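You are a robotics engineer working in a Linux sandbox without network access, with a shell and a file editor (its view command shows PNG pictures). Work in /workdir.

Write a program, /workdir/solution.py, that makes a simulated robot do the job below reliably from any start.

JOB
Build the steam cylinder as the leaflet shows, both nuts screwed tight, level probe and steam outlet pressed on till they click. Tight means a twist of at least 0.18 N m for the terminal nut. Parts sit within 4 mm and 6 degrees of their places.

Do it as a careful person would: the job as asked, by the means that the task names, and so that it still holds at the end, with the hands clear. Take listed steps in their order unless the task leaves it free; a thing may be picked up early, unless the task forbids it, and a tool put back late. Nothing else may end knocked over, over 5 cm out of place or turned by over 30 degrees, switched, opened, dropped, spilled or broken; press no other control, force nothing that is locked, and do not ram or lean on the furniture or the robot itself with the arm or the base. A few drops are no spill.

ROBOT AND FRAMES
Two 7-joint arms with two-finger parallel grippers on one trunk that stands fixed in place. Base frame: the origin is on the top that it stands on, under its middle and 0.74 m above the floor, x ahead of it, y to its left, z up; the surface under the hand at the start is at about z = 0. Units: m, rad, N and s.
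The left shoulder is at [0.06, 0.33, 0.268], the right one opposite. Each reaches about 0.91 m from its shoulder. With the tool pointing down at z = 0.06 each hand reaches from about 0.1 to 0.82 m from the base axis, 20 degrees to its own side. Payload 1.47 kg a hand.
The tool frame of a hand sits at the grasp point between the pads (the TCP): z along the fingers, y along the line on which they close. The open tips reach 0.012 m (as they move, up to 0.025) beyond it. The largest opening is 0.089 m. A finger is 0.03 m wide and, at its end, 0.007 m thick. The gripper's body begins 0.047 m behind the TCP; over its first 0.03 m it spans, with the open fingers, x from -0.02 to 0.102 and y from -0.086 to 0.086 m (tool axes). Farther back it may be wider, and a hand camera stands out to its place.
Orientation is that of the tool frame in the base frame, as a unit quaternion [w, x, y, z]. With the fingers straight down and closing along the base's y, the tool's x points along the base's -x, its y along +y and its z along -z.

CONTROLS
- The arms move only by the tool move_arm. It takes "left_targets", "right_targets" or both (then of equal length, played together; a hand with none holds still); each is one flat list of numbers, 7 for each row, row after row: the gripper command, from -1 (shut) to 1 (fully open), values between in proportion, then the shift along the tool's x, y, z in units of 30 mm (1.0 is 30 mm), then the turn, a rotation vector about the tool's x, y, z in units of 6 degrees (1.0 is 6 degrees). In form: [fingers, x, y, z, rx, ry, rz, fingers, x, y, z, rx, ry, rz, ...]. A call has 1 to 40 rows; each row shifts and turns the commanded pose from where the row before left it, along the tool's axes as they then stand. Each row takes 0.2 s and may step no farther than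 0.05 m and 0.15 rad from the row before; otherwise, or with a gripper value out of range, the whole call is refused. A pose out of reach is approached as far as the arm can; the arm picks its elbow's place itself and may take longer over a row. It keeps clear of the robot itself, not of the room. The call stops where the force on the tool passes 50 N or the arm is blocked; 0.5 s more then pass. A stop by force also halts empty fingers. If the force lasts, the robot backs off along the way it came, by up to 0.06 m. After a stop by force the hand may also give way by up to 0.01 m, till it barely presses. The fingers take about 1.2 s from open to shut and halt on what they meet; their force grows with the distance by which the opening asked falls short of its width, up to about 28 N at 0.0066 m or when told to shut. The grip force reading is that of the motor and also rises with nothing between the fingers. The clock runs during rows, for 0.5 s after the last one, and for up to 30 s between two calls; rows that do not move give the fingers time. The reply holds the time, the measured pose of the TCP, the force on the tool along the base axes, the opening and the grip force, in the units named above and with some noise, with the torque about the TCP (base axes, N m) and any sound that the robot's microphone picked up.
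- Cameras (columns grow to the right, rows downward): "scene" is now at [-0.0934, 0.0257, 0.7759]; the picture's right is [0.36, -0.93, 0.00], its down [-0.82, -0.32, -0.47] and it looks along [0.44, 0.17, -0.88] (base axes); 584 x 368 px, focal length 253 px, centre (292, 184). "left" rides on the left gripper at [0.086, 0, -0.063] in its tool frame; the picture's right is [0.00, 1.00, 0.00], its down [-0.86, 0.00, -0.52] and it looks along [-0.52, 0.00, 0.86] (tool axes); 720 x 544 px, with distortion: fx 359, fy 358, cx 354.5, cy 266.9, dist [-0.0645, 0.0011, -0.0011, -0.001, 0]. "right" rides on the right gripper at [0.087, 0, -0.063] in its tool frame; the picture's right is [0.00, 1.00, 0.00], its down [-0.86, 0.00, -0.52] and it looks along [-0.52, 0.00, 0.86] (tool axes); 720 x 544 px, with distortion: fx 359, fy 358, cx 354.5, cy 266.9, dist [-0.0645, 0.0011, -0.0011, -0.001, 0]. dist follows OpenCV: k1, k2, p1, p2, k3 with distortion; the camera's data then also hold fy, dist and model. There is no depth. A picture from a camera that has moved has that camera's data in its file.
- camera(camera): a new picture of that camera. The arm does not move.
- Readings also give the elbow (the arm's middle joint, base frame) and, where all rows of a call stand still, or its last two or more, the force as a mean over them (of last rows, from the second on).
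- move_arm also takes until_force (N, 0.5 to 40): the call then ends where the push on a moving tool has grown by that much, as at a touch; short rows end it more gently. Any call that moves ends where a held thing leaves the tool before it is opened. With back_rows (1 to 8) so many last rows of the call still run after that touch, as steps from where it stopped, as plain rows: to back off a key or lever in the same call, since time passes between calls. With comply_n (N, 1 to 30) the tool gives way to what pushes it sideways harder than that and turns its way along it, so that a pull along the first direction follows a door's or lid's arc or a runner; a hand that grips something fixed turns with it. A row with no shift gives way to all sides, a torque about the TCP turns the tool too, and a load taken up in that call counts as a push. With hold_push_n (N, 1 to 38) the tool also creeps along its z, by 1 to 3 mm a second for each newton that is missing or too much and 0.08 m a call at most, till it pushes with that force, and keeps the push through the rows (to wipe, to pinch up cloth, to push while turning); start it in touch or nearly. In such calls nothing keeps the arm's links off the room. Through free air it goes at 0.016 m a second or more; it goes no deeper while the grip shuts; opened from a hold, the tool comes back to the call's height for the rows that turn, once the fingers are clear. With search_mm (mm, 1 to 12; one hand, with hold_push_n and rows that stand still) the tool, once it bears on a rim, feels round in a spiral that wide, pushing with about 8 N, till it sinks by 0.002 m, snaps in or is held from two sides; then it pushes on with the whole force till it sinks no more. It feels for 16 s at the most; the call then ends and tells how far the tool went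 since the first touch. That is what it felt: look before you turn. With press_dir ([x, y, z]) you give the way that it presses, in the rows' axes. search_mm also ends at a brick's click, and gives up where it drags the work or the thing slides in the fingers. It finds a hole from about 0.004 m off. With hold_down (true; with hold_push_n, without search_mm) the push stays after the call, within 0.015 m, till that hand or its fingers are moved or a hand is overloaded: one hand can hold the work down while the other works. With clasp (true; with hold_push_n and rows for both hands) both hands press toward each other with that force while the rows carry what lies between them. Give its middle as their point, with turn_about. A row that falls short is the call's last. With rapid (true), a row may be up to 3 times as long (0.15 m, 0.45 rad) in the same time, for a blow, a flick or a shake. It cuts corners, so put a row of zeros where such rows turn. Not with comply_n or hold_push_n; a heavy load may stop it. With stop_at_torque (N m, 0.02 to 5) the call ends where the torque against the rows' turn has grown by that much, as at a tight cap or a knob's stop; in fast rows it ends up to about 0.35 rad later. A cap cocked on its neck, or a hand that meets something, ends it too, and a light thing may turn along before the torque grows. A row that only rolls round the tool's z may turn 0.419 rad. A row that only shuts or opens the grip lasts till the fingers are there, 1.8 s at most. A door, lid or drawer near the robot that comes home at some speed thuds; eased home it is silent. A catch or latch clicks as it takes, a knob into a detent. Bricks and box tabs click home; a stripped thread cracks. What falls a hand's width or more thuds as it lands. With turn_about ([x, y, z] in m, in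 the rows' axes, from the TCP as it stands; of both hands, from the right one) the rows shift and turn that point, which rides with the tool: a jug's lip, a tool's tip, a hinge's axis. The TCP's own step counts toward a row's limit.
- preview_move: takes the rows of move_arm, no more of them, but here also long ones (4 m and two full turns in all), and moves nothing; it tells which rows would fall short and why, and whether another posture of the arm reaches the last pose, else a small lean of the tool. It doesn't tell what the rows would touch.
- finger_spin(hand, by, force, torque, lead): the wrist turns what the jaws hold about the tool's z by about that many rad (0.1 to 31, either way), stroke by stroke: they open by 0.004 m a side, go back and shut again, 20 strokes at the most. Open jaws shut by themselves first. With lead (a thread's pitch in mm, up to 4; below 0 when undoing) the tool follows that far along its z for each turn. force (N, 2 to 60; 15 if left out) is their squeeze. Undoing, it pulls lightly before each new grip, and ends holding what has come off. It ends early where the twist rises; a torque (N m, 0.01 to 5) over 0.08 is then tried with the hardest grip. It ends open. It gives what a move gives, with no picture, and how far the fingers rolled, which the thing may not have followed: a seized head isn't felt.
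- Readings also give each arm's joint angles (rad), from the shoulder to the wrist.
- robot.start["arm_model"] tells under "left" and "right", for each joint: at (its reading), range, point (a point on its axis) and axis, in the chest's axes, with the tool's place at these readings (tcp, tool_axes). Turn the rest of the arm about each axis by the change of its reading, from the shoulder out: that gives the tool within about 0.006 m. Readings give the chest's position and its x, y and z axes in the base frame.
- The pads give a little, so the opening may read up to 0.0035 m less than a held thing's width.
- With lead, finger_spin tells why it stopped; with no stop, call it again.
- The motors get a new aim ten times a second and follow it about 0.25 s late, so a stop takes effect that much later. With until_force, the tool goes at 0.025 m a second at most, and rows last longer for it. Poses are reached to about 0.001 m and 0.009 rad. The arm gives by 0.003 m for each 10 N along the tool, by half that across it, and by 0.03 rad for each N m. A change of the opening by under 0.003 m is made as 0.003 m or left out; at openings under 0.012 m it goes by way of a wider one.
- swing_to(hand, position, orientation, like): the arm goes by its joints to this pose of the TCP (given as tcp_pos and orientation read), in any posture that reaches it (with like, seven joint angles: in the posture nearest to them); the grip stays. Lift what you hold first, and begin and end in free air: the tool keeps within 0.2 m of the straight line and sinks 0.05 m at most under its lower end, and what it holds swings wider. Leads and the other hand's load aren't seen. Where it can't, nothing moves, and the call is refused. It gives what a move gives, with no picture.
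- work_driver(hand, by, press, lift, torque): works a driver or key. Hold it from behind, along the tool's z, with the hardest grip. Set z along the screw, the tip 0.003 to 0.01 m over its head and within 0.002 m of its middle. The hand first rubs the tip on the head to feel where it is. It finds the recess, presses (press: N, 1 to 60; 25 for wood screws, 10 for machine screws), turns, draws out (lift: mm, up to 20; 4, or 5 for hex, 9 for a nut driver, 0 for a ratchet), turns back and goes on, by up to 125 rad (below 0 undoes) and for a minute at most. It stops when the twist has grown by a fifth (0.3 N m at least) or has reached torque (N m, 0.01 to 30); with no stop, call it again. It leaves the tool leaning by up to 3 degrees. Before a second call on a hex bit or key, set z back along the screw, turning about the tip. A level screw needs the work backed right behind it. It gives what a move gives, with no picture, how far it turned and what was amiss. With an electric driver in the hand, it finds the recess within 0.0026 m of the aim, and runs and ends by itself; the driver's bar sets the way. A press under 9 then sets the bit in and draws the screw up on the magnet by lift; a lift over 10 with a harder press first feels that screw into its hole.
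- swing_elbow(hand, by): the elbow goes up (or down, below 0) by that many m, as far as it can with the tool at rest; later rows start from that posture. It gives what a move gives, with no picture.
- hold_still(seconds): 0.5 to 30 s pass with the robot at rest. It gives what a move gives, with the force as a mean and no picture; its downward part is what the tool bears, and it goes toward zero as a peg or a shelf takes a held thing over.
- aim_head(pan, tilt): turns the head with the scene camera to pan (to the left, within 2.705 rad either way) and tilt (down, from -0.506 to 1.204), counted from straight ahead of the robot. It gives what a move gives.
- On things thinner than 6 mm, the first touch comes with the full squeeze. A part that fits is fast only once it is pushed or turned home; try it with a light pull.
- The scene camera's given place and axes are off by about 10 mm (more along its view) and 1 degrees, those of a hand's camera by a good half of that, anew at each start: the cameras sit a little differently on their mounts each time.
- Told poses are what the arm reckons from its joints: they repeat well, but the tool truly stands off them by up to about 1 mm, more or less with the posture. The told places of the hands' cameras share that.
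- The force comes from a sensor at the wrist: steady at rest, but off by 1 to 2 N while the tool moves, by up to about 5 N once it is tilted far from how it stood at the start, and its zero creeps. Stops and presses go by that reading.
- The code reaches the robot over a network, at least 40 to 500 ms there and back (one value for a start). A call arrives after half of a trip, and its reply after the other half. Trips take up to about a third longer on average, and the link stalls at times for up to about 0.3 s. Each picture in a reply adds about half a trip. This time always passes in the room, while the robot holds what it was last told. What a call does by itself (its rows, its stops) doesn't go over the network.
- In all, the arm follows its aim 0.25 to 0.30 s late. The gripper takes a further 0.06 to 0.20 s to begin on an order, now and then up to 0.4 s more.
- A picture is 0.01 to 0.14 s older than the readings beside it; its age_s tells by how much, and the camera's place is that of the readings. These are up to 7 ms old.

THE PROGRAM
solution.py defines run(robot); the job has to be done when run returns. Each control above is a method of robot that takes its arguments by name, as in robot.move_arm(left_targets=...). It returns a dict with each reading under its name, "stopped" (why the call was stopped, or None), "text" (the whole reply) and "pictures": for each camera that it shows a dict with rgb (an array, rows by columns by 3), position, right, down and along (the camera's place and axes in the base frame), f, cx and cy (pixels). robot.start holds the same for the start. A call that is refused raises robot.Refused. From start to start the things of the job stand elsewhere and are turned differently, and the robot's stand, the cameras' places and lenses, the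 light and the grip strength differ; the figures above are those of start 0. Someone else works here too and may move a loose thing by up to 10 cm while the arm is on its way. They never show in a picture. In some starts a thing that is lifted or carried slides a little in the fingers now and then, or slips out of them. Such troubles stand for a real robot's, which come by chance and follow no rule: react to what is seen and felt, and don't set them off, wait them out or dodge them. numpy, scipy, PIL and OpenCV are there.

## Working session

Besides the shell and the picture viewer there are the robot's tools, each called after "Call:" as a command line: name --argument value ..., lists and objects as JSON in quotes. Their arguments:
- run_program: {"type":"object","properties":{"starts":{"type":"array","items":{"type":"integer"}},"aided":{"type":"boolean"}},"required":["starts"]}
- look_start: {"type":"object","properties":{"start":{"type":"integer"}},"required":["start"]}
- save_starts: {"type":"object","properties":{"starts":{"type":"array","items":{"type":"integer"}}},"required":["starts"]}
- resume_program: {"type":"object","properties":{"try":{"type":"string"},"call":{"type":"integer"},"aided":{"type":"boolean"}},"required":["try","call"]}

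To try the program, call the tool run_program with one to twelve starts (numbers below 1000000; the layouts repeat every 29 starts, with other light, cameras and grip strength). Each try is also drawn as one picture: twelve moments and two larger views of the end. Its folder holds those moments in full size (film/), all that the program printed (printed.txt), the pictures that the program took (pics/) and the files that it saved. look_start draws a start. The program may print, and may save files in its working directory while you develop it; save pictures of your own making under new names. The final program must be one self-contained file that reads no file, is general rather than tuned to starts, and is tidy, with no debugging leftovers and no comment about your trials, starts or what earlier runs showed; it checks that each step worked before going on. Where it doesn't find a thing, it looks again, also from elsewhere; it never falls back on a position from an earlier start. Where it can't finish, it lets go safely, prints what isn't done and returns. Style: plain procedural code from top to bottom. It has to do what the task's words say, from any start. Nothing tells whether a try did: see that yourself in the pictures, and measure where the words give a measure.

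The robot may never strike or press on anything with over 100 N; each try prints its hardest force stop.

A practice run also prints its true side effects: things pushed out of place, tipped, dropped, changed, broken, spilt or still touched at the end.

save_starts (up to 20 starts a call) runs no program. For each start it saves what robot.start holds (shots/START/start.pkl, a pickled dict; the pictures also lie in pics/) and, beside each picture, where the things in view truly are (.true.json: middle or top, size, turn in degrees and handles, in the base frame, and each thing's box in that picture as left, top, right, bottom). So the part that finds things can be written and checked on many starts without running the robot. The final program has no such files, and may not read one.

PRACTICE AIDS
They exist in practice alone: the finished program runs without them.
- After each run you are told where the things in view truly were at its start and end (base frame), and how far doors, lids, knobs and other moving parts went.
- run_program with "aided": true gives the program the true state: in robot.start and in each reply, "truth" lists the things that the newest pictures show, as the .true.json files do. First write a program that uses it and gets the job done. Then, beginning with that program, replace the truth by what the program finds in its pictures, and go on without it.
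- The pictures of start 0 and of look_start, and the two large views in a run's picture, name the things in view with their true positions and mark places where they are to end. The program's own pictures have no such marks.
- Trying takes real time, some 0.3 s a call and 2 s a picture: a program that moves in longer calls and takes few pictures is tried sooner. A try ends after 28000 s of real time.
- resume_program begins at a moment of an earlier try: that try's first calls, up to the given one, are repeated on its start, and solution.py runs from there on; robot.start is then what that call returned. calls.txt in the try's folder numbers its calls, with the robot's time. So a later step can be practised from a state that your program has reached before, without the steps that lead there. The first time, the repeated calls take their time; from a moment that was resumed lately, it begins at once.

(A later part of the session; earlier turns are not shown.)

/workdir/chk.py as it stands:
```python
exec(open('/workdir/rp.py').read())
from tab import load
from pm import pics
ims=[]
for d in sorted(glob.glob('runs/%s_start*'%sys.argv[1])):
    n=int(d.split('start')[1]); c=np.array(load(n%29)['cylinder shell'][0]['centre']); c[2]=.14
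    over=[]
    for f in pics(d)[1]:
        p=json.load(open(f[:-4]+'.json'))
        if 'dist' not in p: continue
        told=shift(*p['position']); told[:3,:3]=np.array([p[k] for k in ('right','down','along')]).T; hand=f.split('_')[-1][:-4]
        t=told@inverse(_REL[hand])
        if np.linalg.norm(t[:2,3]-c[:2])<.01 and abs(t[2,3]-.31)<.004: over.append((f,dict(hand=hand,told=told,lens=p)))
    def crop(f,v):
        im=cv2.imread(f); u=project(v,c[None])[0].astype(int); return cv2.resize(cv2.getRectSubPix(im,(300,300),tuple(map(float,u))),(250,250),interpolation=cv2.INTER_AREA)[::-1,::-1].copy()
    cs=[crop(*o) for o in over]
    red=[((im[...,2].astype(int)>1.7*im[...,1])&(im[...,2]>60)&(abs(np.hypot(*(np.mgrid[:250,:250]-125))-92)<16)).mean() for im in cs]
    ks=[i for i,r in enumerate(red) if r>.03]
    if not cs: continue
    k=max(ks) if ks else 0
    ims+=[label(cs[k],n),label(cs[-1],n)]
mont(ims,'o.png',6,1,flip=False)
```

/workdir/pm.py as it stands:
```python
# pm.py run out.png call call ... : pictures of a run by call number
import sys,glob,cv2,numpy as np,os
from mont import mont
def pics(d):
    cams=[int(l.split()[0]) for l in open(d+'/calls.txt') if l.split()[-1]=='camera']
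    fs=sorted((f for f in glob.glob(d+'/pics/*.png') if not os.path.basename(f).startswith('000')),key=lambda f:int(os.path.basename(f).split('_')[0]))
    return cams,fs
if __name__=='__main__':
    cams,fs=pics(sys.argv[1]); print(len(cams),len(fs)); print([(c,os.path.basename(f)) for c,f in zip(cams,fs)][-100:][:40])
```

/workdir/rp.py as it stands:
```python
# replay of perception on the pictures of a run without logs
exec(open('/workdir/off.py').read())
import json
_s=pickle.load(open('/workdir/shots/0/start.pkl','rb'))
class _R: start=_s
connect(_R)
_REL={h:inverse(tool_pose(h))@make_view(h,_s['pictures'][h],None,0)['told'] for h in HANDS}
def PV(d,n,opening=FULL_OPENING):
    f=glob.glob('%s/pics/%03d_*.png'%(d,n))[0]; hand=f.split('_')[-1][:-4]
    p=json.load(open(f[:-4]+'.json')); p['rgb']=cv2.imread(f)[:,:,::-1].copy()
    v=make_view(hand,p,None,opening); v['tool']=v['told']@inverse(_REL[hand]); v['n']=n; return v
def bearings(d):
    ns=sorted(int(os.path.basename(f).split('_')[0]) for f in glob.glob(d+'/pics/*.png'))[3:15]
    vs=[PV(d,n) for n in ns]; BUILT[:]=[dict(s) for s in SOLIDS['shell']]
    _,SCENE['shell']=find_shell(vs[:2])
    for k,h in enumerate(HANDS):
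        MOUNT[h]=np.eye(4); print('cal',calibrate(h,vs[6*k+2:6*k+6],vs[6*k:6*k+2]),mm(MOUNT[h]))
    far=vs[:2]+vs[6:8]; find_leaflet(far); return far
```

Call:
run_program --starts '[295,296,297,298,299,300,301,302,303,304,305,306]'

```text
start 295: the program ran to its end; ended at 1540 s after 721 calls; force stops 0; side effects: none; picture: runs/052_start295/film.png
truly, at the start (base frame, m): tall strainer middle [0.362, -0.268, 0.066], turned 14.0 degrees; electrode middle [0.43, -0.032, 0.092], turned -90.0 degrees; electrode middle [0.43, -0.097, 0.092], turned -90.0 degrees; spacer bar middle [0.225, 0.13, 0.027], turned -90.0 degrees; rim gasket middle [0.27, 0.32, 0.025], turned -90.0 degrees; cylinder lid middle [0.44, 0.32, 0.024], turned -90.0 degrees; sealing washer middle [0.32, -0.03, 0.024], turned -90.0 degrees; sealing washer middle [0.32, -0.09, 0.024], turned -90.0 degrees; terminal nut middle [0.244, 0.027, 0.019], turned 41.0 degrees; terminal nut middle [0.21, -0.072, 0.019], turned -89.0 degrees; level probe middle [0.31, -0.229, 0.02], turned -35.0 degrees; steam outlet middle [0.179, -0.141, 0.022], turned 63.0 degrees; cylinder shell middle [0.355, 0.13, 0.081], turned -90.0 degrees; cylinder kit board middle [0.355, 0.13, 0.024], turned -90.0 degrees; blue work t-shirt middle [0.358, -0.408, 0.048], its own corners (two of the hem, then the upper outer ends) [[0.349, -0.315, 0.009], [0.377, -0.418, 0.006], [0.228, -0.327, 0.016], [0.417, -0.339, 0.005]], the middle of its top edge [0.326, -0.517, 0.009], 12% lying open; white laundry tote middle [0.335, -0.416, 0.038], turned -180.0 degrees
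truly, at the end (base frame, m): electrode middle [0.355, 0.181, 0.104], turned -90.0 degrees; electrode middle [0.356, 0.081, 0.104], turned -90.0 degrees; cylinder lid middle [0.356, 0.13, 0.154], turned -89.0 degrees; sealing washer middle [0.355, 0.18, 0.164], turned -56.0 degrees; sealing washer middle [0.357, 0.08, 0.164], turned -72.0 degrees; terminal nut middle [0.355, 0.181, 0.174], turned 22.0 degrees; terminal nut middle [0.356, 0.081, 0.174], turned -65.0 degrees; level probe middle [0.308, 0.13, 0.15], turned 54.0 degrees; steam outlet middle [0.356, 0.13, 0.173], turned -95.0 degrees; blue work t-shirt middle [0.358, -0.408, 0.048], its own corners (two of the hem, then the upper outer ends) [[0.349, -0.315, 0.009], [0.377, -0.418, 0.006], [0.228, -0.327, 0.016], [0.417, -0.339, 0.005]], the middle of its top edge [0.326, -0.517, 0.009], 12% lying open; white laundry tote middle [0.335, -0.416, 0.038], turned -180.0 degrees; red lead middle [0.381, 0.601, 0.003]; yellow lead middle [0.381, 0.648, 0.003]; green lead middle [0.381, 0.695, 0.003]; blue lead middle [0.381, 0.741, 0.003]
The steam cylinder is built.

start 296: the program ran to its end; ended at 1430 s after 755 calls; force stops 0; side effects: none; picture: runs/052_start296/film.png
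truly, at the start (base frame, m): tall strainer middle [0.497, -0.056, 0.066], turned 8.0 degrees; electrode middle [0.43, 0.018, 0.092], turned -90.0 degrees; electrode middle [0.43, -0.047, 0.092], turned -90.0 degrees; spacer bar middle [0.225, 0.18, 0.027], turned -90.0 degrees; rim gasket middle [0.27, 0.37, 0.025], turned -90.0 degrees; cylinder lid middle [0.44, 0.37, 0.024], turned -90.0 degrees; sealing washer middle [0.32, 0.02, 0.024], turned -90.0 degrees; sealing washer middle [0.32, -0.04, 0.024], turned -90.0 degrees; terminal nut middle [0.34, -0.17, 0.019], turned 167.0 degrees; terminal nut middle [0.26, -0.117, 0.019], turned 177.0 degrees; level probe middle [0.216, -0.168, 0.02], turned -8.0 degrees; steam outlet middle [0.273, -0.2, 0.027], turned 177.0 degrees; cylinder shell middle [0.355, 0.18, 0.081], turned -90.0 degrees; cylinder kit board middle [0.355, 0.18, 0.024], turned -90.0 degrees; cylinder leaflet middle [0.638, 0.382, 0.133], turned -90.0 degrees; blue work t-shirt middle [0.358, -0.358, 0.048], its own corners (two of the hem, then the upper outer ends) [[0.349, -0.265, 0.009], [0.377, -0.368, 0.006], [0.228, -0.277, 0.016], [0.417, -0.289, 0.005]], the middle of its top edge [0.326, -0.467, 0.009], 12% lying open
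truly, at the end (base frame, m): electrode middle [0.355, 0.23, 0.104], turned -91.0 degrees; electrode middle [0.355, 0.13, 0.104], turned -91.0 degrees; rim gasket middle [0.356, 0.179, 0.14], turned -129.0 degrees; cylinder lid middle [0.355, 0.179, 0.154], turned -90.0 degrees; sealing washer middle [0.355, 0.129, 0.164], turned -80.0 degrees; sealing washer middle [0.355, 0.23, 0.164], turned -68.0 degrees; terminal nut middle [0.356, 0.13, 0.174], turned -166.0 degrees; terminal nut middle [0.355, 0.23, 0.174], turned -142.0 degrees; level probe middle [0.307, 0.179, 0.15], turned 97.0 degrees; steam outlet middle [0.355, 0.179, 0.173], turned -110.0 degrees; blue work t-shirt middle [0.358, -0.358, 0.048], its own corners (two of the hem, then the upper outer ends) [[0.349, -0.265, 0.009], [0.377, -0.368, 0.006], [0.228, -0.277, 0.016], [0.417, -0.289, 0.005]], the middle of its top edge [0.326, -0.467, 0.009], 12% lying open; white laundry tote middle [0.335, -0.366, 0.038], turned -180.0 degrees; red lead middle [0.381, 0.651, 0.003]; yellow lead middle [0.381, 0.698, 0.003]; green lead middle [0.381, 0.745, 0.003]; blue lead middle [0.381, 0.791, 0.003]
The steam cylinder is built.

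start 297: the program ran to its end; ended at 3041 s after 1387 calls; force stops 0; side effects: none; picture: runs/052_start297/film.png
truly, at the start (base frame, m): tall strainer middle [0.581, 0.075, 0.015], turned -89.0 degrees; electrode middle [0.43, 0.018, 0.092], turned -90.0 degrees; electrode middle [0.43, -0.047, 0.092], turned -90.0 degrees; spacer bar middle [0.225, 0.18, 0.027], turned -90.0 degrees; rim gasket middle [0.27, 0.37, 0.025], turned -90.0 degrees; cylinder lid middle [0.44, 0.37, 0.024], turned -90.0 degrees; sealing washer middle [0.32, 0.02, 0.024], turned -90.0 degrees; sealing washer middle [0.32, -0.04, 0.024], turned -90.0 degrees; terminal nut middle [0.222, -0.161, 0.019], turned -97.0 degrees; terminal nut middle [0.283, -0.173, 0.019], turned -112.0 degrees; level probe middle [0.337, -0.078, 0.02], turned -61.0 degrees; steam outlet middle [0.225, 0.017, 0.027], turned -81.0 degrees; cylinder shell middle [0.355, 0.18, 0.081], turned -90.0 degrees; cylinder kit board middle [0.355, 0.18, 0.024], turned -90.0 degrees; cylinder leaflet middle [0.641, 0.367, 0.133], turned -91.0 degrees; blue work t-shirt middle [0.358, -0.358, 0.048], its own corners (two of the hem, then the upper outer ends) [[0.349, -0.265, 0.009], [0.377, -0.368, 0.006], [0.228, -0.277, 0.016], [0.417, -0.289, 0.005]], the middle of its top edge [0.326, -0.467, 0.009], 12% lying open
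truly, at the end (base frame, m): electrode middle [0.356, 0.229, 0.104], turned -90.0 degrees; electrode middle [0.355, 0.13, 0.104], turned -91.0 degrees; rim gasket middle [0.356, 0.179, 0.14], turned -130.0 degrees; cylinder lid middle [0.355, 0.179, 0.154], turned -90.0 degrees; sealing washer middle [0.356, 0.229, 0.164], turned -32.0 degrees; sealing washer middle [0.355, 0.129, 0.164], turned -56.0 degrees; terminal nut middle [0.355, 0.13, 0.174], turned 30.0 degrees; terminal nut middle [0.356, 0.229, 0.174], turned -54.0 degrees; level probe middle [0.307, 0.179, 0.151], turned 164.0 degrees; steam outlet middle [0.355, 0.179, 0.173], turned -100.0 degrees; blue work t-shirt middle [0.358, -0.358, 0.048], its own corners (two of the hem, then the upper outer ends) [[0.349, -0.265, 0.009], [0.377, -0.368, 0.006], [0.228, -0.277, 0.016], [0.417, -0.289, 0.005]], the middle of its top edge [0.326, -0.467, 0.009], 12% lying open; white laundry tote middle [0.335, -0.366, 0.038], turned -180.0 degrees; red lead middle [0.381, 0.651, 0.003]; yellow lead middle [0.381, 0.698, 0.003]; green lead middle [0.381, 0.745, 0.003]; blue lead middle [0.381, 0.791, 0.003]
Setback: the strainer has slipped
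Setback: the left hand was stopped: stopped (left hand): the held thing left the tool; the commanded pose is now the measured one
Setback: the right hand was stopped: stopped (right hand): the held thing left the tool; the commanded pose is now the measured one
Setback: the electrode does not go into its place
Setback: the electrode does not go into its place
Setback: the left hand was stopped: stopped in row 5 (left hand): the held thing left the tool; the commanded pose is now the measured one
Setback: the probe has slipped
The steam cylinder is built.

start 298: the program ran to its end; ended at 1569 s after 875 calls; force stops 0; side effects: none; picture: runs/052_start298/film.png
truly, at the start (base frame, m): tall strainer middle [0.396, -0.134, 0.066], turned 178.0 degrees; electrode middle [0.43, 0.018, 0.092], turned -90.0 degrees; electrode middle [0.43, -0.047, 0.092], turned -90.0 degrees; spacer bar middle [0.225, 0.18, 0.027], turned -90.0 degrees; rim gasket middle [0.27, 0.37, 0.025], turned -90.0 degrees; cylinder lid middle [0.44, 0.37, 0.024], turned -90.0 degrees; sealing washer middle [0.32, 0.02, 0.024], turned -90.0 degrees; sealing washer middle [0.32, -0.04, 0.024], turned -90.0 degrees; terminal nut middle [0.2, -0.073, 0.019], turned 36.0 degrees; terminal nut middle [0.314, -0.157, 0.019], turned 34.0 degrees; level probe middle [0.288, 0.004, 0.02], turned 0.0 degrees; steam outlet middle [0.189, 0.043, 0.026], turned -39.0 degrees; cylinder shell middle [0.355, 0.18, 0.081], turned -90.0 degrees; cylinder kit board middle [0.355, 0.18, 0.024], turned -90.0 degrees; blue work t-shirt middle [0.358, -0.358, 0.048], its own corners (two of the hem, then the upper outer ends) [[0.349, -0.265, 0.009], [0.377, -0.368, 0.006], [0.228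, -0.277, 0.016], [0.417, -0.289, 0.005]], the middle of its top edge [0.326, -0.467, 0.009], 12% lying open; white laundry tote middle [0.335, -0.366, 0.038], turned -180.0 degrees
truly, at the end (base frame, m): electrode middle [0.355, 0.23, 0.104], turned -90.0 degrees; electrode middle [0.356, 0.13, 0.104], turned -91.0 degrees; cylinder lid middle [0.356, 0.18, 0.154], turned -90.0 degrees; sealing washer middle [0.356, 0.131, 0.164], turned -147.0 degrees; sealing washer middle [0.355, 0.231, 0.164], turned -79.0 degrees; terminal nut middle [0.355, 0.23, 0.174], turned 97.0 degrees; terminal nut middle [0.356, 0.13, 0.174], turned 74.0 degrees; level probe middle [0.308, 0.18, 0.151], turned 121.0 degrees; steam outlet middle [0.356, 0.18, 0.173], turned -115.0 degrees; blue work t-shirt middle [0.358, -0.358, 0.048], its own corners (two of the hem, then the upper outer ends) [[0.349, -0.265, 0.009], [0.377, -0.368, 0.006], [0.228, -0.277, 0.016], [0.417, -0.289, 0.005]], the middle of its top edge [0.326, -0.467, 0.009], 12% lying open; white laundry tote middle [0.335, -0.366, 0.038], turned -180.0 degrees; red lead middle [0.381, 0.651, 0.003]; yellow lead middle [0.381, 0.698, 0.003]; green lead middle [0.381, 0.745, 0.003]; blue lead middle [0.381, 0.791, 0.003]; cylinder leaflet middle [0.643, 0.44, 0.133], turned -91.0 degrees
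Setback: the nut is no longer where it was
Setback: the fingers met something on their way to the probe
Setback: the fingers met something on their way to the probe
The steam cylinder is built.

start 299: the program ran to its end; ended at 1673 s after 783 calls; force stops 0; side effects: none; picture: runs/052_start299/film.png
truly, at the start (base frame, m): tall strainer middle [0.431, -0.197, 0.066], turned -156.0 degrees; electrode middle [0.43, 0.018, 0.092], turned -90.0 degrees; electrode middle [0.43, -0.047, 0.092], turned -90.0 degrees; spacer bar middle [0.225, 0.18, 0.027], turned -90.0 degrees; rim gasket middle [0.27, 0.37, 0.025], turned -90.0 degrees; cylinder lid middle [0.44, 0.37, 0.024], turned -90.0 degrees; sealing washer middle [0.32, 0.02, 0.024], turned -90.0 degrees; sealing washer middle [0.32, -0.04, 0.024], turned -90.0 degrees; terminal nut middle [0.221, -0.114, 0.019], turned 10.0 degrees; terminal nut middle [0.258, -0.062, 0.019], turned 165.0 degrees; level probe middle [0.217, -0.157, 0.02], turned 55.0 degrees; steam outlet middle [0.328, -0.083, 0.027], turned -103.0 degrees; cylinder shell middle [0.355, 0.18, 0.081], turned -90.0 degrees; cylinder kit board middle [0.355, 0.18, 0.024], turned -90.0 degrees; cylinder leaflet middle [0.637, 0.395, 0.133], turned -90.0 degrees; blue work t-shirt middle [0.358, -0.358, 0.048], its own corners (two of the hem, then the upper outer ends) [[0.349, -0.265, 0.009], [0.377, -0.369, 0.006], [0.228, -0.278, 0.016], [0.417, -0.289, 0.005]], the middle of its top edge [0.325, -0.467, 0.009], 12% lying open
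truly, at the end (base frame, m): electrode middle [0.355, 0.23, 0.104], turned -91.0 degrees; electrode middle [0.355, 0.13, 0.104], turned -91.0 degrees; rim gasket middle [0.356, 0.18, 0.14], turned -127.0 degrees; cylinder lid middle [0.355, 0.179, 0.154], turned -90.0 degrees; sealing washer middle [0.355, 0.129, 0.164], turned -64.0 degrees; sealing washer middle [0.355, 0.23, 0.164], turned -139.0 degrees; terminal nut middle [0.355, 0.23, 0.174], turned 61.0 degrees; terminal nut middle [0.355, 0.13, 0.174], turned -162.0 degrees; level probe middle [0.307, 0.18, 0.151], turned 93.0 degrees; steam outlet middle [0.355, 0.179, 0.173], turned -101.0 degrees; blue work t-shirt middle [0.358, -0.358, 0.048], its own corners (two of the hem, then the upper outer ends) [[0.349, -0.265, 0.009], [0.377, -0.369, 0.006], [0.228, -0.278, 0.016], [0.417, -0.289, 0.005]], the middle of its top edge [0.325, -0.467, 0.009], 12% lying open; white laundry tote middle [0.335, -0.366, 0.038], turned -180.0 degrees; red lead middle [0.381, 0.65, 0.003]; yellow lead middle [0.381, 0.698, 0.003]; green lead middle [0.381, 0.744, 0.003]; blue lead middle [0.381, 0.791, 0.003]
The steam cylinder is built.

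start 300: the program ran to its end; ended at 1565 s after 798 calls; force stops 0; side effects: none; picture: runs/052_start300/film.png
truly, at the start (base frame, m): tall strainer middle [0.499, -0.017, 0.066], turned -151.0 degrees; electrode middle [0.43, -0.082, 0.092], turned -90.0 degrees; electrode middle [0.43, -0.147, 0.092], turned -90.0 degrees; spacer bar middle [0.225, 0.08, 0.027], turned -90.0 degrees; rim gasket middle [0.27, 0.27, 0.025], turned -90.0 degrees; cylinder lid middle [0.44, 0.27, 0.024], turned -90.0 degrees; sealing washer middle [0.32, -0.08, 0.024], turned -90.0 degrees; sealing washer middle [0.32, -0.14, 0.024], turned -90.0 degrees; terminal nut middle [0.279, -0.235, 0.019], turned -163.0 degrees; terminal nut middle [0.307, -0.037, 0.019], turned -61.0 degrees; level probe middle [0.216, -0.294, 0.02], turned -2.0 degrees; steam outlet middle [0.132, -0.134, 0.015], turned -177.0 degrees; cylinder shell middle [0.355, 0.08, 0.081], turned -90.0 degrees; cylinder kit board middle [0.355, 0.08, 0.024], turned -90.0 degrees; cylinder leaflet middle [0.639, 0.303, 0.133], turned -89.0 degrees
truly, at the end (base frame, m): electrode middle [0.355, 0.03, 0.104], turned -91.0 degrees; electrode middle [0.354, 0.131, 0.104], turned -91.0 degrees; cylinder lid middle [0.355, 0.08, 0.154], turned -89.0 degrees; sealing washer middle [0.355, 0.03, 0.164], turned -66.0 degrees; sealing washer middle [0.355, 0.131, 0.164], turned -62.0 degrees; terminal nut middle [0.355, 0.03, 0.174], turned -131.0 degrees; terminal nut middle [0.354, 0.131, 0.174], turned 135.0 degrees; level probe middle [0.307, 0.08, 0.15], turned 50.0 degrees; steam outlet middle [0.355, 0.08, 0.173], turned 39.0 degrees; blue work t-shirt middle [0.358, -0.458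, 0.048], its own corners (two of the hem, then the upper outer ends) [[0.349, -0.365, 0.009], [0.377, -0.469, 0.006], [0.228, -0.378, 0.016], [0.417, -0.389, 0.005]], the middle of its top edge [0.325, -0.567, 0.009], 12% lying open; white laundry tote middle [0.335, -0.466, 0.038], turned -180.0 degrees; red lead middle [0.381, 0.55, 0.003]; yellow lead middle [0.381, 0.598, 0.003]; green lead middle [0.381, 0.644, 0.003]; blue lead middle [0.381, 0.691, 0.003]
The steam cylinder is built.

start 301: the program ran to its end; ended at 1778 s after 1029 calls; force stops 0; side effects: none; picture: runs/052_start301/film.png
truly, at the start (base frame, m): tall strainer middle [0.52, -0.15, 0.066], turned -167.0 degrees; electrode middle [0.43, -0.082, 0.092], turned -90.0 degrees; electrode middle [0.43, -0.147, 0.092], turned -90.0 degrees; spacer bar middle [0.225, 0.08, 0.027], turned -90.0 degrees; rim gasket middle [0.27, 0.27, 0.025], turned -90.0 degrees; cylinder lid middle [0.44, 0.27, 0.024], turned -90.0 degrees; sealing washer middle [0.32, -0.08, 0.024], turned -90.0 degrees; sealing washer middle [0.32, -0.14, 0.024], turned -90.0 degrees; terminal nut middle [0.177, -0.273, 0.012], turned -62.0 degrees; terminal nut middle [0.207, -0.063, 0.019], turned -117.0 degrees; level probe middle [0.254, -0.308, 0.02], turned 15.0 degrees; steam outlet middle [0.245, -0.247, 0.027], turned 143.0 degrees; cylinder shell middle [0.355, 0.08, 0.081], turned -90.0 degrees; blue work t-shirt middle [0.358, -0.458, 0.048], its own corners (two of the hem, then the upper outer ends) [[0.349, -0.365, 0.009], [0.377, -0.468, 0.006], [0.228, -0.377, 0.016], [0.417, -0.389, 0.005]], the middle of its top edge [0.326, -0.567, 0.009], 12% lying open; cylinder kit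 board middle [0.355, 0.08, 0.024], turned -90.0 degrees; white laundry tote middle [0.335, -0.466, 0.038], turned -180.0 degrees
truly, at the end (base frame, m): electrode middle [0.355, 0.13, 0.104], turned -90.0 degrees; electrode middle [0.356, 0.03, 0.104], turned -90.0 degrees; rim gasket middle [0.356, 0.081, 0.14], turned -71.0 degrees; cylinder lid middle [0.356, 0.08, 0.154], turned -89.0 degrees; sealing washer middle [0.356, 0.03, 0.164], turned -78.0 degrees; sealing washer middle [0.355, 0.13, 0.164], turned -62.0 degrees; terminal nut middle [0.356, 0.03, 0.174], turned 98.0 degrees; terminal nut middle [0.355, 0.13, 0.174], turned -72.0 degrees; level probe middle [0.308, 0.079, 0.151], turned 75.0 degrees; steam outlet middle [0.356, 0.08, 0.173], turned -26.0 degrees; blue work t-shirt middle [0.358, -0.458, 0.048], its own corners (two of the hem, then the upper outer ends) [[0.349, -0.365, 0.009], [0.377, -0.468, 0.006], [0.228, -0.377, 0.016], [0.417, -0.389, 0.005]], the middle of its top edge [0.326, -0.567, 0.009], 12% lying open; white laundry tote middle [0.335, -0.466, 0.038], turned -180.0 degrees; red lead middle [0.381, 0.551, 0.003]; yellow lead middle [0.381, 0.598, 0.003]; green lead middle [0.381, 0.645, 0.003]; blue lead middle [0.381, 0.691, 0.003]
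Setback: the lid is no longer where it was
Setback: the right hand was stopped: stopped in row 4 (right hand): the held thing left the tool; the commanded pose is now the measured one
The steam cylinder is built.

start 302: the program ran to its end; ended at 1544 s after 839 calls; force stops 0; side effects: none; picture: runs/052_start302/film.png
truly, at the start (base frame, m): tall strainer middle [0.51, 0.066, 0.066], turned 45.0 degrees; electrode middle [0.43, 0.018, 0.092], turned -90.0 degrees; electrode middle [0.43, -0.047, 0.092], turned -90.0 degrees; spacer bar middle [0.225, 0.18, 0.027], turned -90.0 degrees; rim gasket middle [0.27, 0.37, 0.025], turned -90.0 degrees; cylinder lid middle [0.44, 0.37, 0.024], turned -90.0 degrees; sealing washer middle [0.32, 0.02, 0.024], turned -90.0 degrees; sealing washer middle [0.32, -0.04, 0.024], turned -90.0 degrees; terminal nut middle [0.274, -0.203, 0.019], turned 162.0 degrees; terminal nut middle [0.15, -0.161, 0.007], turned -91.0 degrees; level probe middle [0.301, -0.075, 0.02], turned 1.0 degrees; steam outlet middle [0.246, -0.057, 0.027], turned 89.0 degrees; cylinder shell middle [0.355, 0.18, 0.081], turned -90.0 degrees; blue work t-shirt middle [0.358, -0.358, 0.048], its own corners (two of the hem, then the upper outer ends) [[0.349, -0.265, 0.009], [0.377, -0.368, 0.006], [0.228, -0.277, 0.016], [0.417, -0.289, 0.005]], the middle of its top edge [0.326, -0.467, 0.009], 12% lying open; cylinder kit board middle [0.355, 0.18, 0.024], turned -90.0 degrees; white laundry tote middle [0.335, -0.366, 0.038], turned -180.0 degrees
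truly, at the end (base frame, m): electrode middle [0.356, 0.131, 0.104], turned -90.0 degrees; electrode middle [0.356, 0.231, 0.104], turned -90.0 degrees; rim gasket middle [0.357, 0.18, 0.14], turned -126.0 degrees; cylinder lid middle [0.356, 0.18, 0.154], turned -90.0 degrees; sealing washer middle [0.355, 0.13, 0.164], turned -68.0 degrees; sealing washer middle [0.356, 0.23, 0.164], turned -76.0 degrees; terminal nut middle [0.356, 0.231, 0.174], turned 164.0 degrees; terminal nut middle [0.356, 0.131, 0.174], turned 174.0 degrees; level probe middle [0.308, 0.18, 0.15], turned 96.0 degrees; steam outlet middle [0.356, 0.18, 0.173], turned -97.0 degrees; blue work t-shirt middle [0.358, -0.358, 0.048], its own corners (two of the hem, then the upper outer ends) [[0.349, -0.265, 0.009], [0.377, -0.368, 0.006], [0.228, -0.277, 0.016], [0.417, -0.289, 0.005]], the middle of its top edge [0.326, -0.467, 0.009], 12% lying open; white laundry tote middle [0.335, -0.366, 0.038], turned -180.0 degrees; red lead middle [0.381, 0.651, 0.003]; yellow lead middle [0.381, 0.698, 0.003]; green lead middle [0.381, 0.745, 0.003]; blue lead middle [0.381, 0.791, 0.003]
The steam cylinder is built.

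start 303: the program ran to its end; ended at 1295 s after 752 calls; force stops 0; side effects: none; picture: runs/052_start303/film.png
truly, at the start (base frame, m): tall strainer middle [0.481, -0.097, 0.066], turned 166.0 degrees; electrode middle [0.43, 0.018, 0.092], turned -90.0 degrees; electrode middle [0.43, -0.047, 0.092], turned -90.0 degrees; spacer bar middle [0.225, 0.18, 0.027], turned -90.0 degrees; rim gasket middle [0.27, 0.37, 0.025], turned -90.0 degrees; cylinder lid middle [0.44, 0.37, 0.024], turned -90.0 degrees; sealing washer middle [0.32, 0.02, 0.024], turned -90.0 degrees; sealing washer middle [0.32, -0.04, 0.024], turned -90.0 degrees; terminal nut middle [0.268, 0.036, 0.019], turned -143.0 degrees; terminal nut middle [0.207, -0.085, 0.019], turned 0.0 degrees; level probe middle [0.209, -0.145, 0.02], turned -57.0 degrees; steam outlet middle [0.213, -0.032, 0.027], turned 62.0 degrees; cylinder shell middle [0.355, 0.18, 0.081], turned -90.0 degrees; cylinder kit board middle [0.355, 0.18, 0.024], turned -90.0 degrees; blue work t-shirt middle [0.358, -0.358, 0.048], its own corners (two of the hem, then the upper outer ends) [[0.349, -0.265, 0.009], [0.377, -0.369, 0.006], [0.228, -0.278, 0.016], [0.417, -0.289, 0.005]], the middle of its top edge [0.325, -0.467, 0.009], 12% lying open; white laundry tote middle [0.335, -0.366, 0.038], turned -180.0 degrees
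truly, at the end (base frame, m): electrode middle [0.355, 0.13, 0.104], turned -91.0 degrees; electrode middle [0.355, 0.23, 0.104], turned -90.0 degrees; rim gasket middle [0.356, 0.179, 0.14], turned -131.0 degrees; cylinder lid middle [0.356, 0.18, 0.154], turned -90.0 degrees; sealing washer middle [0.356, 0.23, 0.164], turned -58.0 degrees; sealing washer middle [0.356, 0.13, 0.164], turned -90.0 degrees; terminal nut middle [0.355, 0.23, 0.174], turned -102.0 degrees; terminal nut middle [0.355, 0.13, 0.174], turned 31.0 degrees; level probe middle [0.308, 0.18, 0.151], turned 116.0 degrees; steam outlet middle [0.356, 0.18, 0.173], turned -106.0 degrees; blue work t-shirt middle [0.358, -0.358, 0.048], its own corners (two of the hem, then the upper outer ends) [[0.349, -0.265, 0.009], [0.377, -0.369, 0.006], [0.228, -0.278, 0.016], [0.417, -0.289, 0.005]], the middle of its top edge [0.325, -0.467, 0.009], 12% lying open; white laundry tote middle [0.335, -0.366, 0.038], turned -180.0 degrees; red lead middle [0.381, 0.65, 0.003]; yellow lead middle [0.381, 0.698, 0.003]; green lead middle [0.381, 0.744, 0.003]; blue lead middle [0.381, 0.791, 0.003]
The steam cylinder is built.

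start 304: the program ran to its end; ended at 1740 s after 914 calls; force stops 0; side effects: none; picture: runs/052_start304/film.png
truly, at the start (base frame, m): tall strainer middle [0.487, -0.28, 0.066], turned 124.0 degrees; electrode middle [0.43, -0.082, 0.092], turned -90.0 degrees; electrode middle [0.43, -0.147, 0.092], turned -90.0 degrees; spacer bar middle [0.225, 0.08, 0.027], turned -90.0 degrees; rim gasket middle [0.27, 0.27, 0.025], turned -90.0 degrees; cylinder lid middle [0.44, 0.27, 0.024], turned -90.0 degrees; sealing washer middle [0.32, -0.08, 0.024], turned -90.0 degrees; sealing washer middle [0.32, -0.14, 0.024], turned -90.0 degrees; terminal nut middle [0.282, -0.221, 0.019], turned -60.0 degrees; terminal nut middle [0.222, -0.022, 0.019], turned 135.0 degrees; level probe middle [0.208, -0.099, 0.02], turned -95.0 degrees; steam outlet middle [0.297, -0.29, 0.027], turned -114.0 degrees; cylinder shell middle [0.355, 0.08, 0.081], turned -90.0 degrees; cylinder kit board middle [0.355, 0.08, 0.024], turned -90.0 degrees; cylinder leaflet middle [0.647, 0.28, 0.133], turned -91.0 degrees; blue work t-shirt middle [0.358, -0.458, 0.048], its own corners (two of the hem, then the upper outer ends) [[0.349, -0.365, 0.009], [0.377, -0.468, 0.006], [0.228, -0.377, 0.016], [0.417, -0.389, 0.005]], the middle of its top edge [0.326, -0.567, 0.009], 12% lying open
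truly, at the end (base frame, m): electrode middle [0.356, 0.03, 0.104], turned -90.0 degrees; electrode middle [0.355, 0.129, 0.104], turned -90.0 degrees; rim gasket middle [0.356, 0.081, 0.14], turned -63.0 degrees; cylinder lid middle [0.356, 0.079, 0.154], turned -89.0 degrees; sealing washer middle [0.355, 0.129, 0.164], turned -62.0 degrees; sealing washer middle [0.356, 0.029, 0.164], turned -82.0 degrees; terminal nut middle [0.355, 0.129, 0.174], turned -29.0 degrees; terminal nut middle [0.356, 0.03, 0.174], turned 154.0 degrees; level probe middle [0.308, 0.078, 0.15], turned 78.0 degrees; steam outlet middle [0.356, 0.079, 0.173], turned -27.0 degrees; blue work t-shirt middle [0.358, -0.458, 0.048], its own corners (two of the hem, then the upper outer ends) [[0.349, -0.365, 0.009], [0.377, -0.468, 0.006], [0.228, -0.377, 0.016], [0.417, -0.389, 0.005]], the middle of its top edge [0.326, -0.567, 0.009], 12% lying open; white laundry tote middle [0.335, -0.466, 0.038], turned -180.0 degrees; red lead middle [0.381, 0.551, 0.003]; yellow lead middle [0.381, 0.598, 0.003]; green lead middle [0.381, 0.645, 0.003]; blue lead middle [0.381, 0.691, 0.003]
Setback: the right hand was stopped: stopped (right hand): the held thing left the tool; the commanded pose is now the measured one
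Setback: the right hand was stopped: stopped in row 4 (right hand): the held thing left the tool; the commanded pose is now the measured one
The steam cylinder is built.

start 305: the program ran to its end; ended at 1771 s after 924 calls; force stops 0; side effects: none; picture: runs/052_start305/film.png
truly, at the start (base frame, m): tall strainer middle [0.347, -0.231, 0.066], turned 146.0 degrees; electrode middle [0.43, -0.032, 0.092], turned -90.0 degrees; electrode middle [0.43, -0.097, 0.092], turned -90.0 degrees; spacer bar middle [0.225, 0.13, 0.027], turned -90.0 degrees; rim gasket middle [0.27, 0.32, 0.025], turned -90.0 degrees; cylinder lid middle [0.44, 0.32, 0.024], turned -90.0 degrees; sealing washer middle [0.32, -0.03, 0.024], turned -90.0 degrees; sealing washer middle [0.32, -0.09, 0.024], turned -90.0 degrees; terminal nut middle [0.277, -0.068, 0.019], turned -54.0 degrees; terminal nut middle [0.208, 0.038, 0.019], turned -113.0 degrees; level probe middle [0.22, -0.067, 0.02], turned 47.0 degrees; steam outlet middle [0.179, -0.157, 0.022], turned -105.0 degrees; cylinder shell middle [0.355, 0.13, 0.081], turned -90.0 degrees; cylinder kit board middle [0.355, 0.13, 0.024], turned -90.0 degrees; cylinder leaflet middle [0.639, 0.275, 0.133], turned -90.0 degrees; blue work t-shirt middle [0.358, -0.408, 0.048], its own corners (two of the hem, then the upper outer ends) [[0.349, -0.315, 0.009], [0.377, -0.418, 0.006], [0.228, -0.327, 0.016], [0.417, -0.339, 0.005]], the middle of its top edge [0.326, -0.517, 0.009], 12% lying open
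truly, at the end (base frame, m): electrode middle [0.355, 0.18, 0.104], turned -90.0 degrees; electrode middle [0.355, 0.08, 0.104], turned -91.0 degrees; rim gasket middle [0.355, 0.131, 0.14], turned -165.0 degrees; cylinder lid middle [0.355, 0.13, 0.154], turned -89.0 degrees; sealing washer middle [0.355, 0.18, 0.164], turned -61.0 degrees; sealing washer middle [0.355, 0.08, 0.164], turned -76.0 degrees; terminal nut middle [0.355, 0.18, 0.174], turned -7.0 degrees; terminal nut middle [0.355, 0.08, 0.174], turned -127.0 degrees; level probe middle [0.307, 0.129, 0.151], turned 50.0 degrees; steam outlet middle [0.355, 0.13, 0.173], turned -94.0 degrees; blue work t-shirt middle [0.358, -0.408, 0.048], its own corners (two of the hem, then the upper outer ends) [[0.349, -0.315, 0.009], [0.377, -0.418, 0.006], [0.228, -0.327, 0.016], [0.417, -0.339, 0.005]], the middle of its top edge [0.326, -0.517, 0.009], 12% lying open; white laundry tote middle [0.335, -0.416, 0.038], turned -180.0 degrees; red lead middle [0.381, 0.601, 0.003]; yellow lead middle [0.381, 0.648, 0.003]; green lead middle [0.381, 0.695, 0.003]; blue lead middle [0.381, 0.741, 0.003]
Setback: the right hand was stopped: stopped in row 7 (right hand): the held thing left the tool; the commanded pose is now the measured one
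Setback: the left hand was stopped: stopped (left hand): the held thing left the tool; the commanded pose is now the measured one
Setback: the left hand was stopped: stopped in row 7 (left hand): the held thing left the tool; the commanded pose is now the measured one
The steam cylinder is built.

start 306: the program ran to its end; ended at 1536 s after 913 calls; force stops 0; side effects: none; picture: runs/052_start306/film.png
truly, at the start (base frame, m): tall strainer middle [0.465, -0.207, 0.066], turned 148.0 degrees; electrode middle [0.43, -0.032, 0.092], turned -90.0 degrees; electrode middle [0.43, -0.097, 0.092], turned -90.0 degrees; spacer bar middle [0.225, 0.13, 0.027], turned -90.0 degrees; rim gasket middle [0.27, 0.32, 0.025], turned -90.0 degrees; cylinder lid middle [0.44, 0.32, 0.024], turned -90.0 degrees; sealing washer middle [0.32, -0.03, 0.024], turned -90.0 degrees; sealing washer middle [0.32, -0.09, 0.024], turned -90.0 degrees; terminal nut middle [0.293, 0.019, 0.019], turned -169.0 degrees; terminal nut middle [0.296, -0.222, 0.019], turned 105.0 degrees; level probe middle [0.181, -0.085, 0.014], turned -125.0 degrees; steam outlet middle [0.118, -0.053, 0.015], turned 81.0 degrees; cylinder shell middle [0.355, 0.13, 0.081], turned -90.0 degrees; cylinder kit board middle [0.355, 0.13, 0.024], turned -90.0 degrees; blue work t-shirt middle [0.358, -0.408, 0.048], its own corners (two of the hem, then the upper outer ends) [[0.349, -0.315, 0.009], [0.377, -0.418, 0.006], [0.228, -0.327, 0.016], [0.417, -0.339, 0.005]], the middle of its top edge [0.326, -0.517, 0.009], 12% lying open; white laundry tote middle [0.335, -0.416, 0.038], turned -180.0 degrees
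truly, at the end (base frame, m): electrode middle [0.355, 0.079, 0.104], turned -90.0 degrees; electrode middle [0.354, 0.179, 0.104], turned -90.0 degrees; spacer bar middle [0.355, 0.129, 0.117], turned 90.0 degrees; rim gasket middle [0.355, 0.13, 0.14], turned -97.0 degrees; cylinder lid middle [0.354, 0.129, 0.154], turned -89.0 degrees; sealing washer middle [0.354, 0.18, 0.165], turned -59.0 degrees; terminal nut middle [0.293, 0.019, 0.019], turned -169.0 degrees; terminal nut middle [0.296, -0.222, 0.019], turned 105.0 degrees; level probe middle [0.181, -0.085, 0.014], turned -126.0 degrees; steam outlet middle [0.118, -0.053, 0.015], turned 81.0 degrees; blue work t-shirt middle [0.358, -0.408, 0.048], its own corners (two of the hem, then the upper outer ends) [[0.349, -0.315, 0.009], [0.377, -0.418, 0.006], [0.228, -0.327, 0.016], [0.417, -0.339, 0.005]], the middle of its top edge [0.326, -0.517, 0.009], 12% lying open; white laundry tote middle [0.335, -0.416, 0.038], turned -180.0 degrees; red lead middle [0.381, 0.601, 0.003]; yellow lead middle [0.381, 0.648, 0.003]; green lead middle [0.381, 0.695, 0.003]; blue lead middle [0.381, 0.741, 0.003]
Setback: the right hand was stopped: stopped (right hand): the held thing left the tool; the commanded pose is now the measured one
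Setback: the washer was not found
Setback: the washer was not found
Setback: the washer was not found
Setback: the washer was not found
Setback: the washer was not found
Setback: the washer was not found
Setback: the washer was not found
Not done: washer, nut, nut, probe, outlet
```

```bash
cd /workdir; python3 chk.py 052; cp o.png o052.png; awk '{print $1,$2,$4}' runs/052_start306/calls.txt | sed -n 345,420p | tr '\n' ';'; ls runs/052_start306/pics | grep png | tr '\n' ' ' | cut -c1-1900
```

```text
345 563.5 move_arm;346 565.7 move_arm;347 566.1 preview_move;348 568.5 move_arm;349 570.5 swing_to;350 570.7 preview_move;351 571.8 move_arm;352 572.0 preview_move;353 573.9 move_arm;354 574.2 preview_move;355 574.4 camera;356 576.2 move_arm;357 577.2 move_arm;358 578.1 move_arm;359 579.1 move_arm;360 581.8 move_arm;361 583.5 move_arm;362 587.2 move_arm;363 587.5 preview_move;364 588.5 move_arm;365 591.4 swing_to;366 593.8 swing_to;367 594.0 camera;368 594.6 preview_move;369 597.9 move_arm;370 598.1 camera;371 601.5 swing_to;372 604.8 swing_to;373 605.1 preview_move;374 607.0 move_arm;375 608.9 move_arm;376 609.2 camera;377 609.7 preview_move;378 613.1 move_arm;379 613.3 camera;380 614.2 preview_move;381 617.1 move_arm;382 618.9 move_arm;383 619.1 preview_move;384 619.3 camera;385 622.8 move_arm;386 624.3 move_arm;387 627.1 move_arm;388 627.5 preview_move;389 629.9 move_arm;390 631.3 swing_to;391 632.3 move_arm;392 633.4 move_arm;393 636.1 swing_to;394 639.5 swing_to;395 639.8 camera;396 640.3 preview_move;397 643.6 move_arm;398 643.9 camera;399 650.1 swing_to;400 650.3 camera;401 651.8 swing_to;402 652.0 camera;403 656.1 swing_to;404 659.5 swing_to;405 661.7 move_arm;406 661.9 camera;407 663.6 swing_to;408 663.9 camera;409 669.6 swing_to;410 672.9 swing_to;411 673.1 preview_move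;412 675.0 move_arm;413 675.3 camera;414 675.9 preview_move;415 679.2 move_arm;416 679.4 camera;417 687.9 preview_move;418 689.9 move_arm;419 692.0 swing_to;420 692.2 camera;000_left.png 000_right.png 000_scene.png 005_left.png 007_left.png 011_left.png 014_left.png 018_left.png 025_left.png 032_right.png 035_right.png 040_right.png 044_right.png 047_right.png 051_right.png 059_right.png 062_right.png 066_right.png 070_right.png 076_right.png 091_right.png 105_left.png 109_left.png 116_right.png 119_right.png 127_right.png 141_right.png 155_left.png 158_left.png 165_right.png 168_right.png 176_right.png 190_right.png 203_left.png 206_left.png 213_right.png 218_right.png 227_right.png 238_right.png 247_right.png 250_right.png 255_right.png 268_right.png 283_left.png 287_left.png 291_left.png 294_left.png 299_left.png 312_left.png 320_left.png 324_left.png 328_left.png 331_left.png 336_left.png 349_left.png 362_left.png 365_left.png 371_right.png 378_right.png 386_right.png 399_right.png 411_left.png 414_left.png 421_right.png 424_right.png 429_right.png 441_left.png 444_left.png 446_left.png 448_left.png 452_right.png 454_right.png 460_left.png 463_left.png 467_left.png 469_left.png 472_right.png 474_right.png 478_right.png 482_right.png 485_right.png 488_right.png 493_left.png 495_left.png 498_right.png 500_right.png 506_left.png 509_left.png 512_left.png 518_left.png 523_left.png 526_left.png 528_left.png 530_left.png 534_right.png 536_right.png 541_left.png 544_left.png 548_left.png 550_left.png 554_right.png 556_right.png 560_right.png 563_right.png 566_right.png 569_right.png 574_left.png 576_left.png 579_right.png 581_right.png 587_left.png 590_left.png 593_left.png 599_left.png 604_left.png 607_left.png 609_left.png 611_left.png 615_right.png 617_right.png 620_left.png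 622_left.png 625_right.png 627_right.png 631_right.png 634_right.png 637_right.png 640_right.png 646_left.png 648_left.png 651_right.png 653_right.png 658_left.png 661_left.png 664_left.png 670_left.png 676_left.png 679_left.png 681_left.png 683_left.png 686_right.png
```

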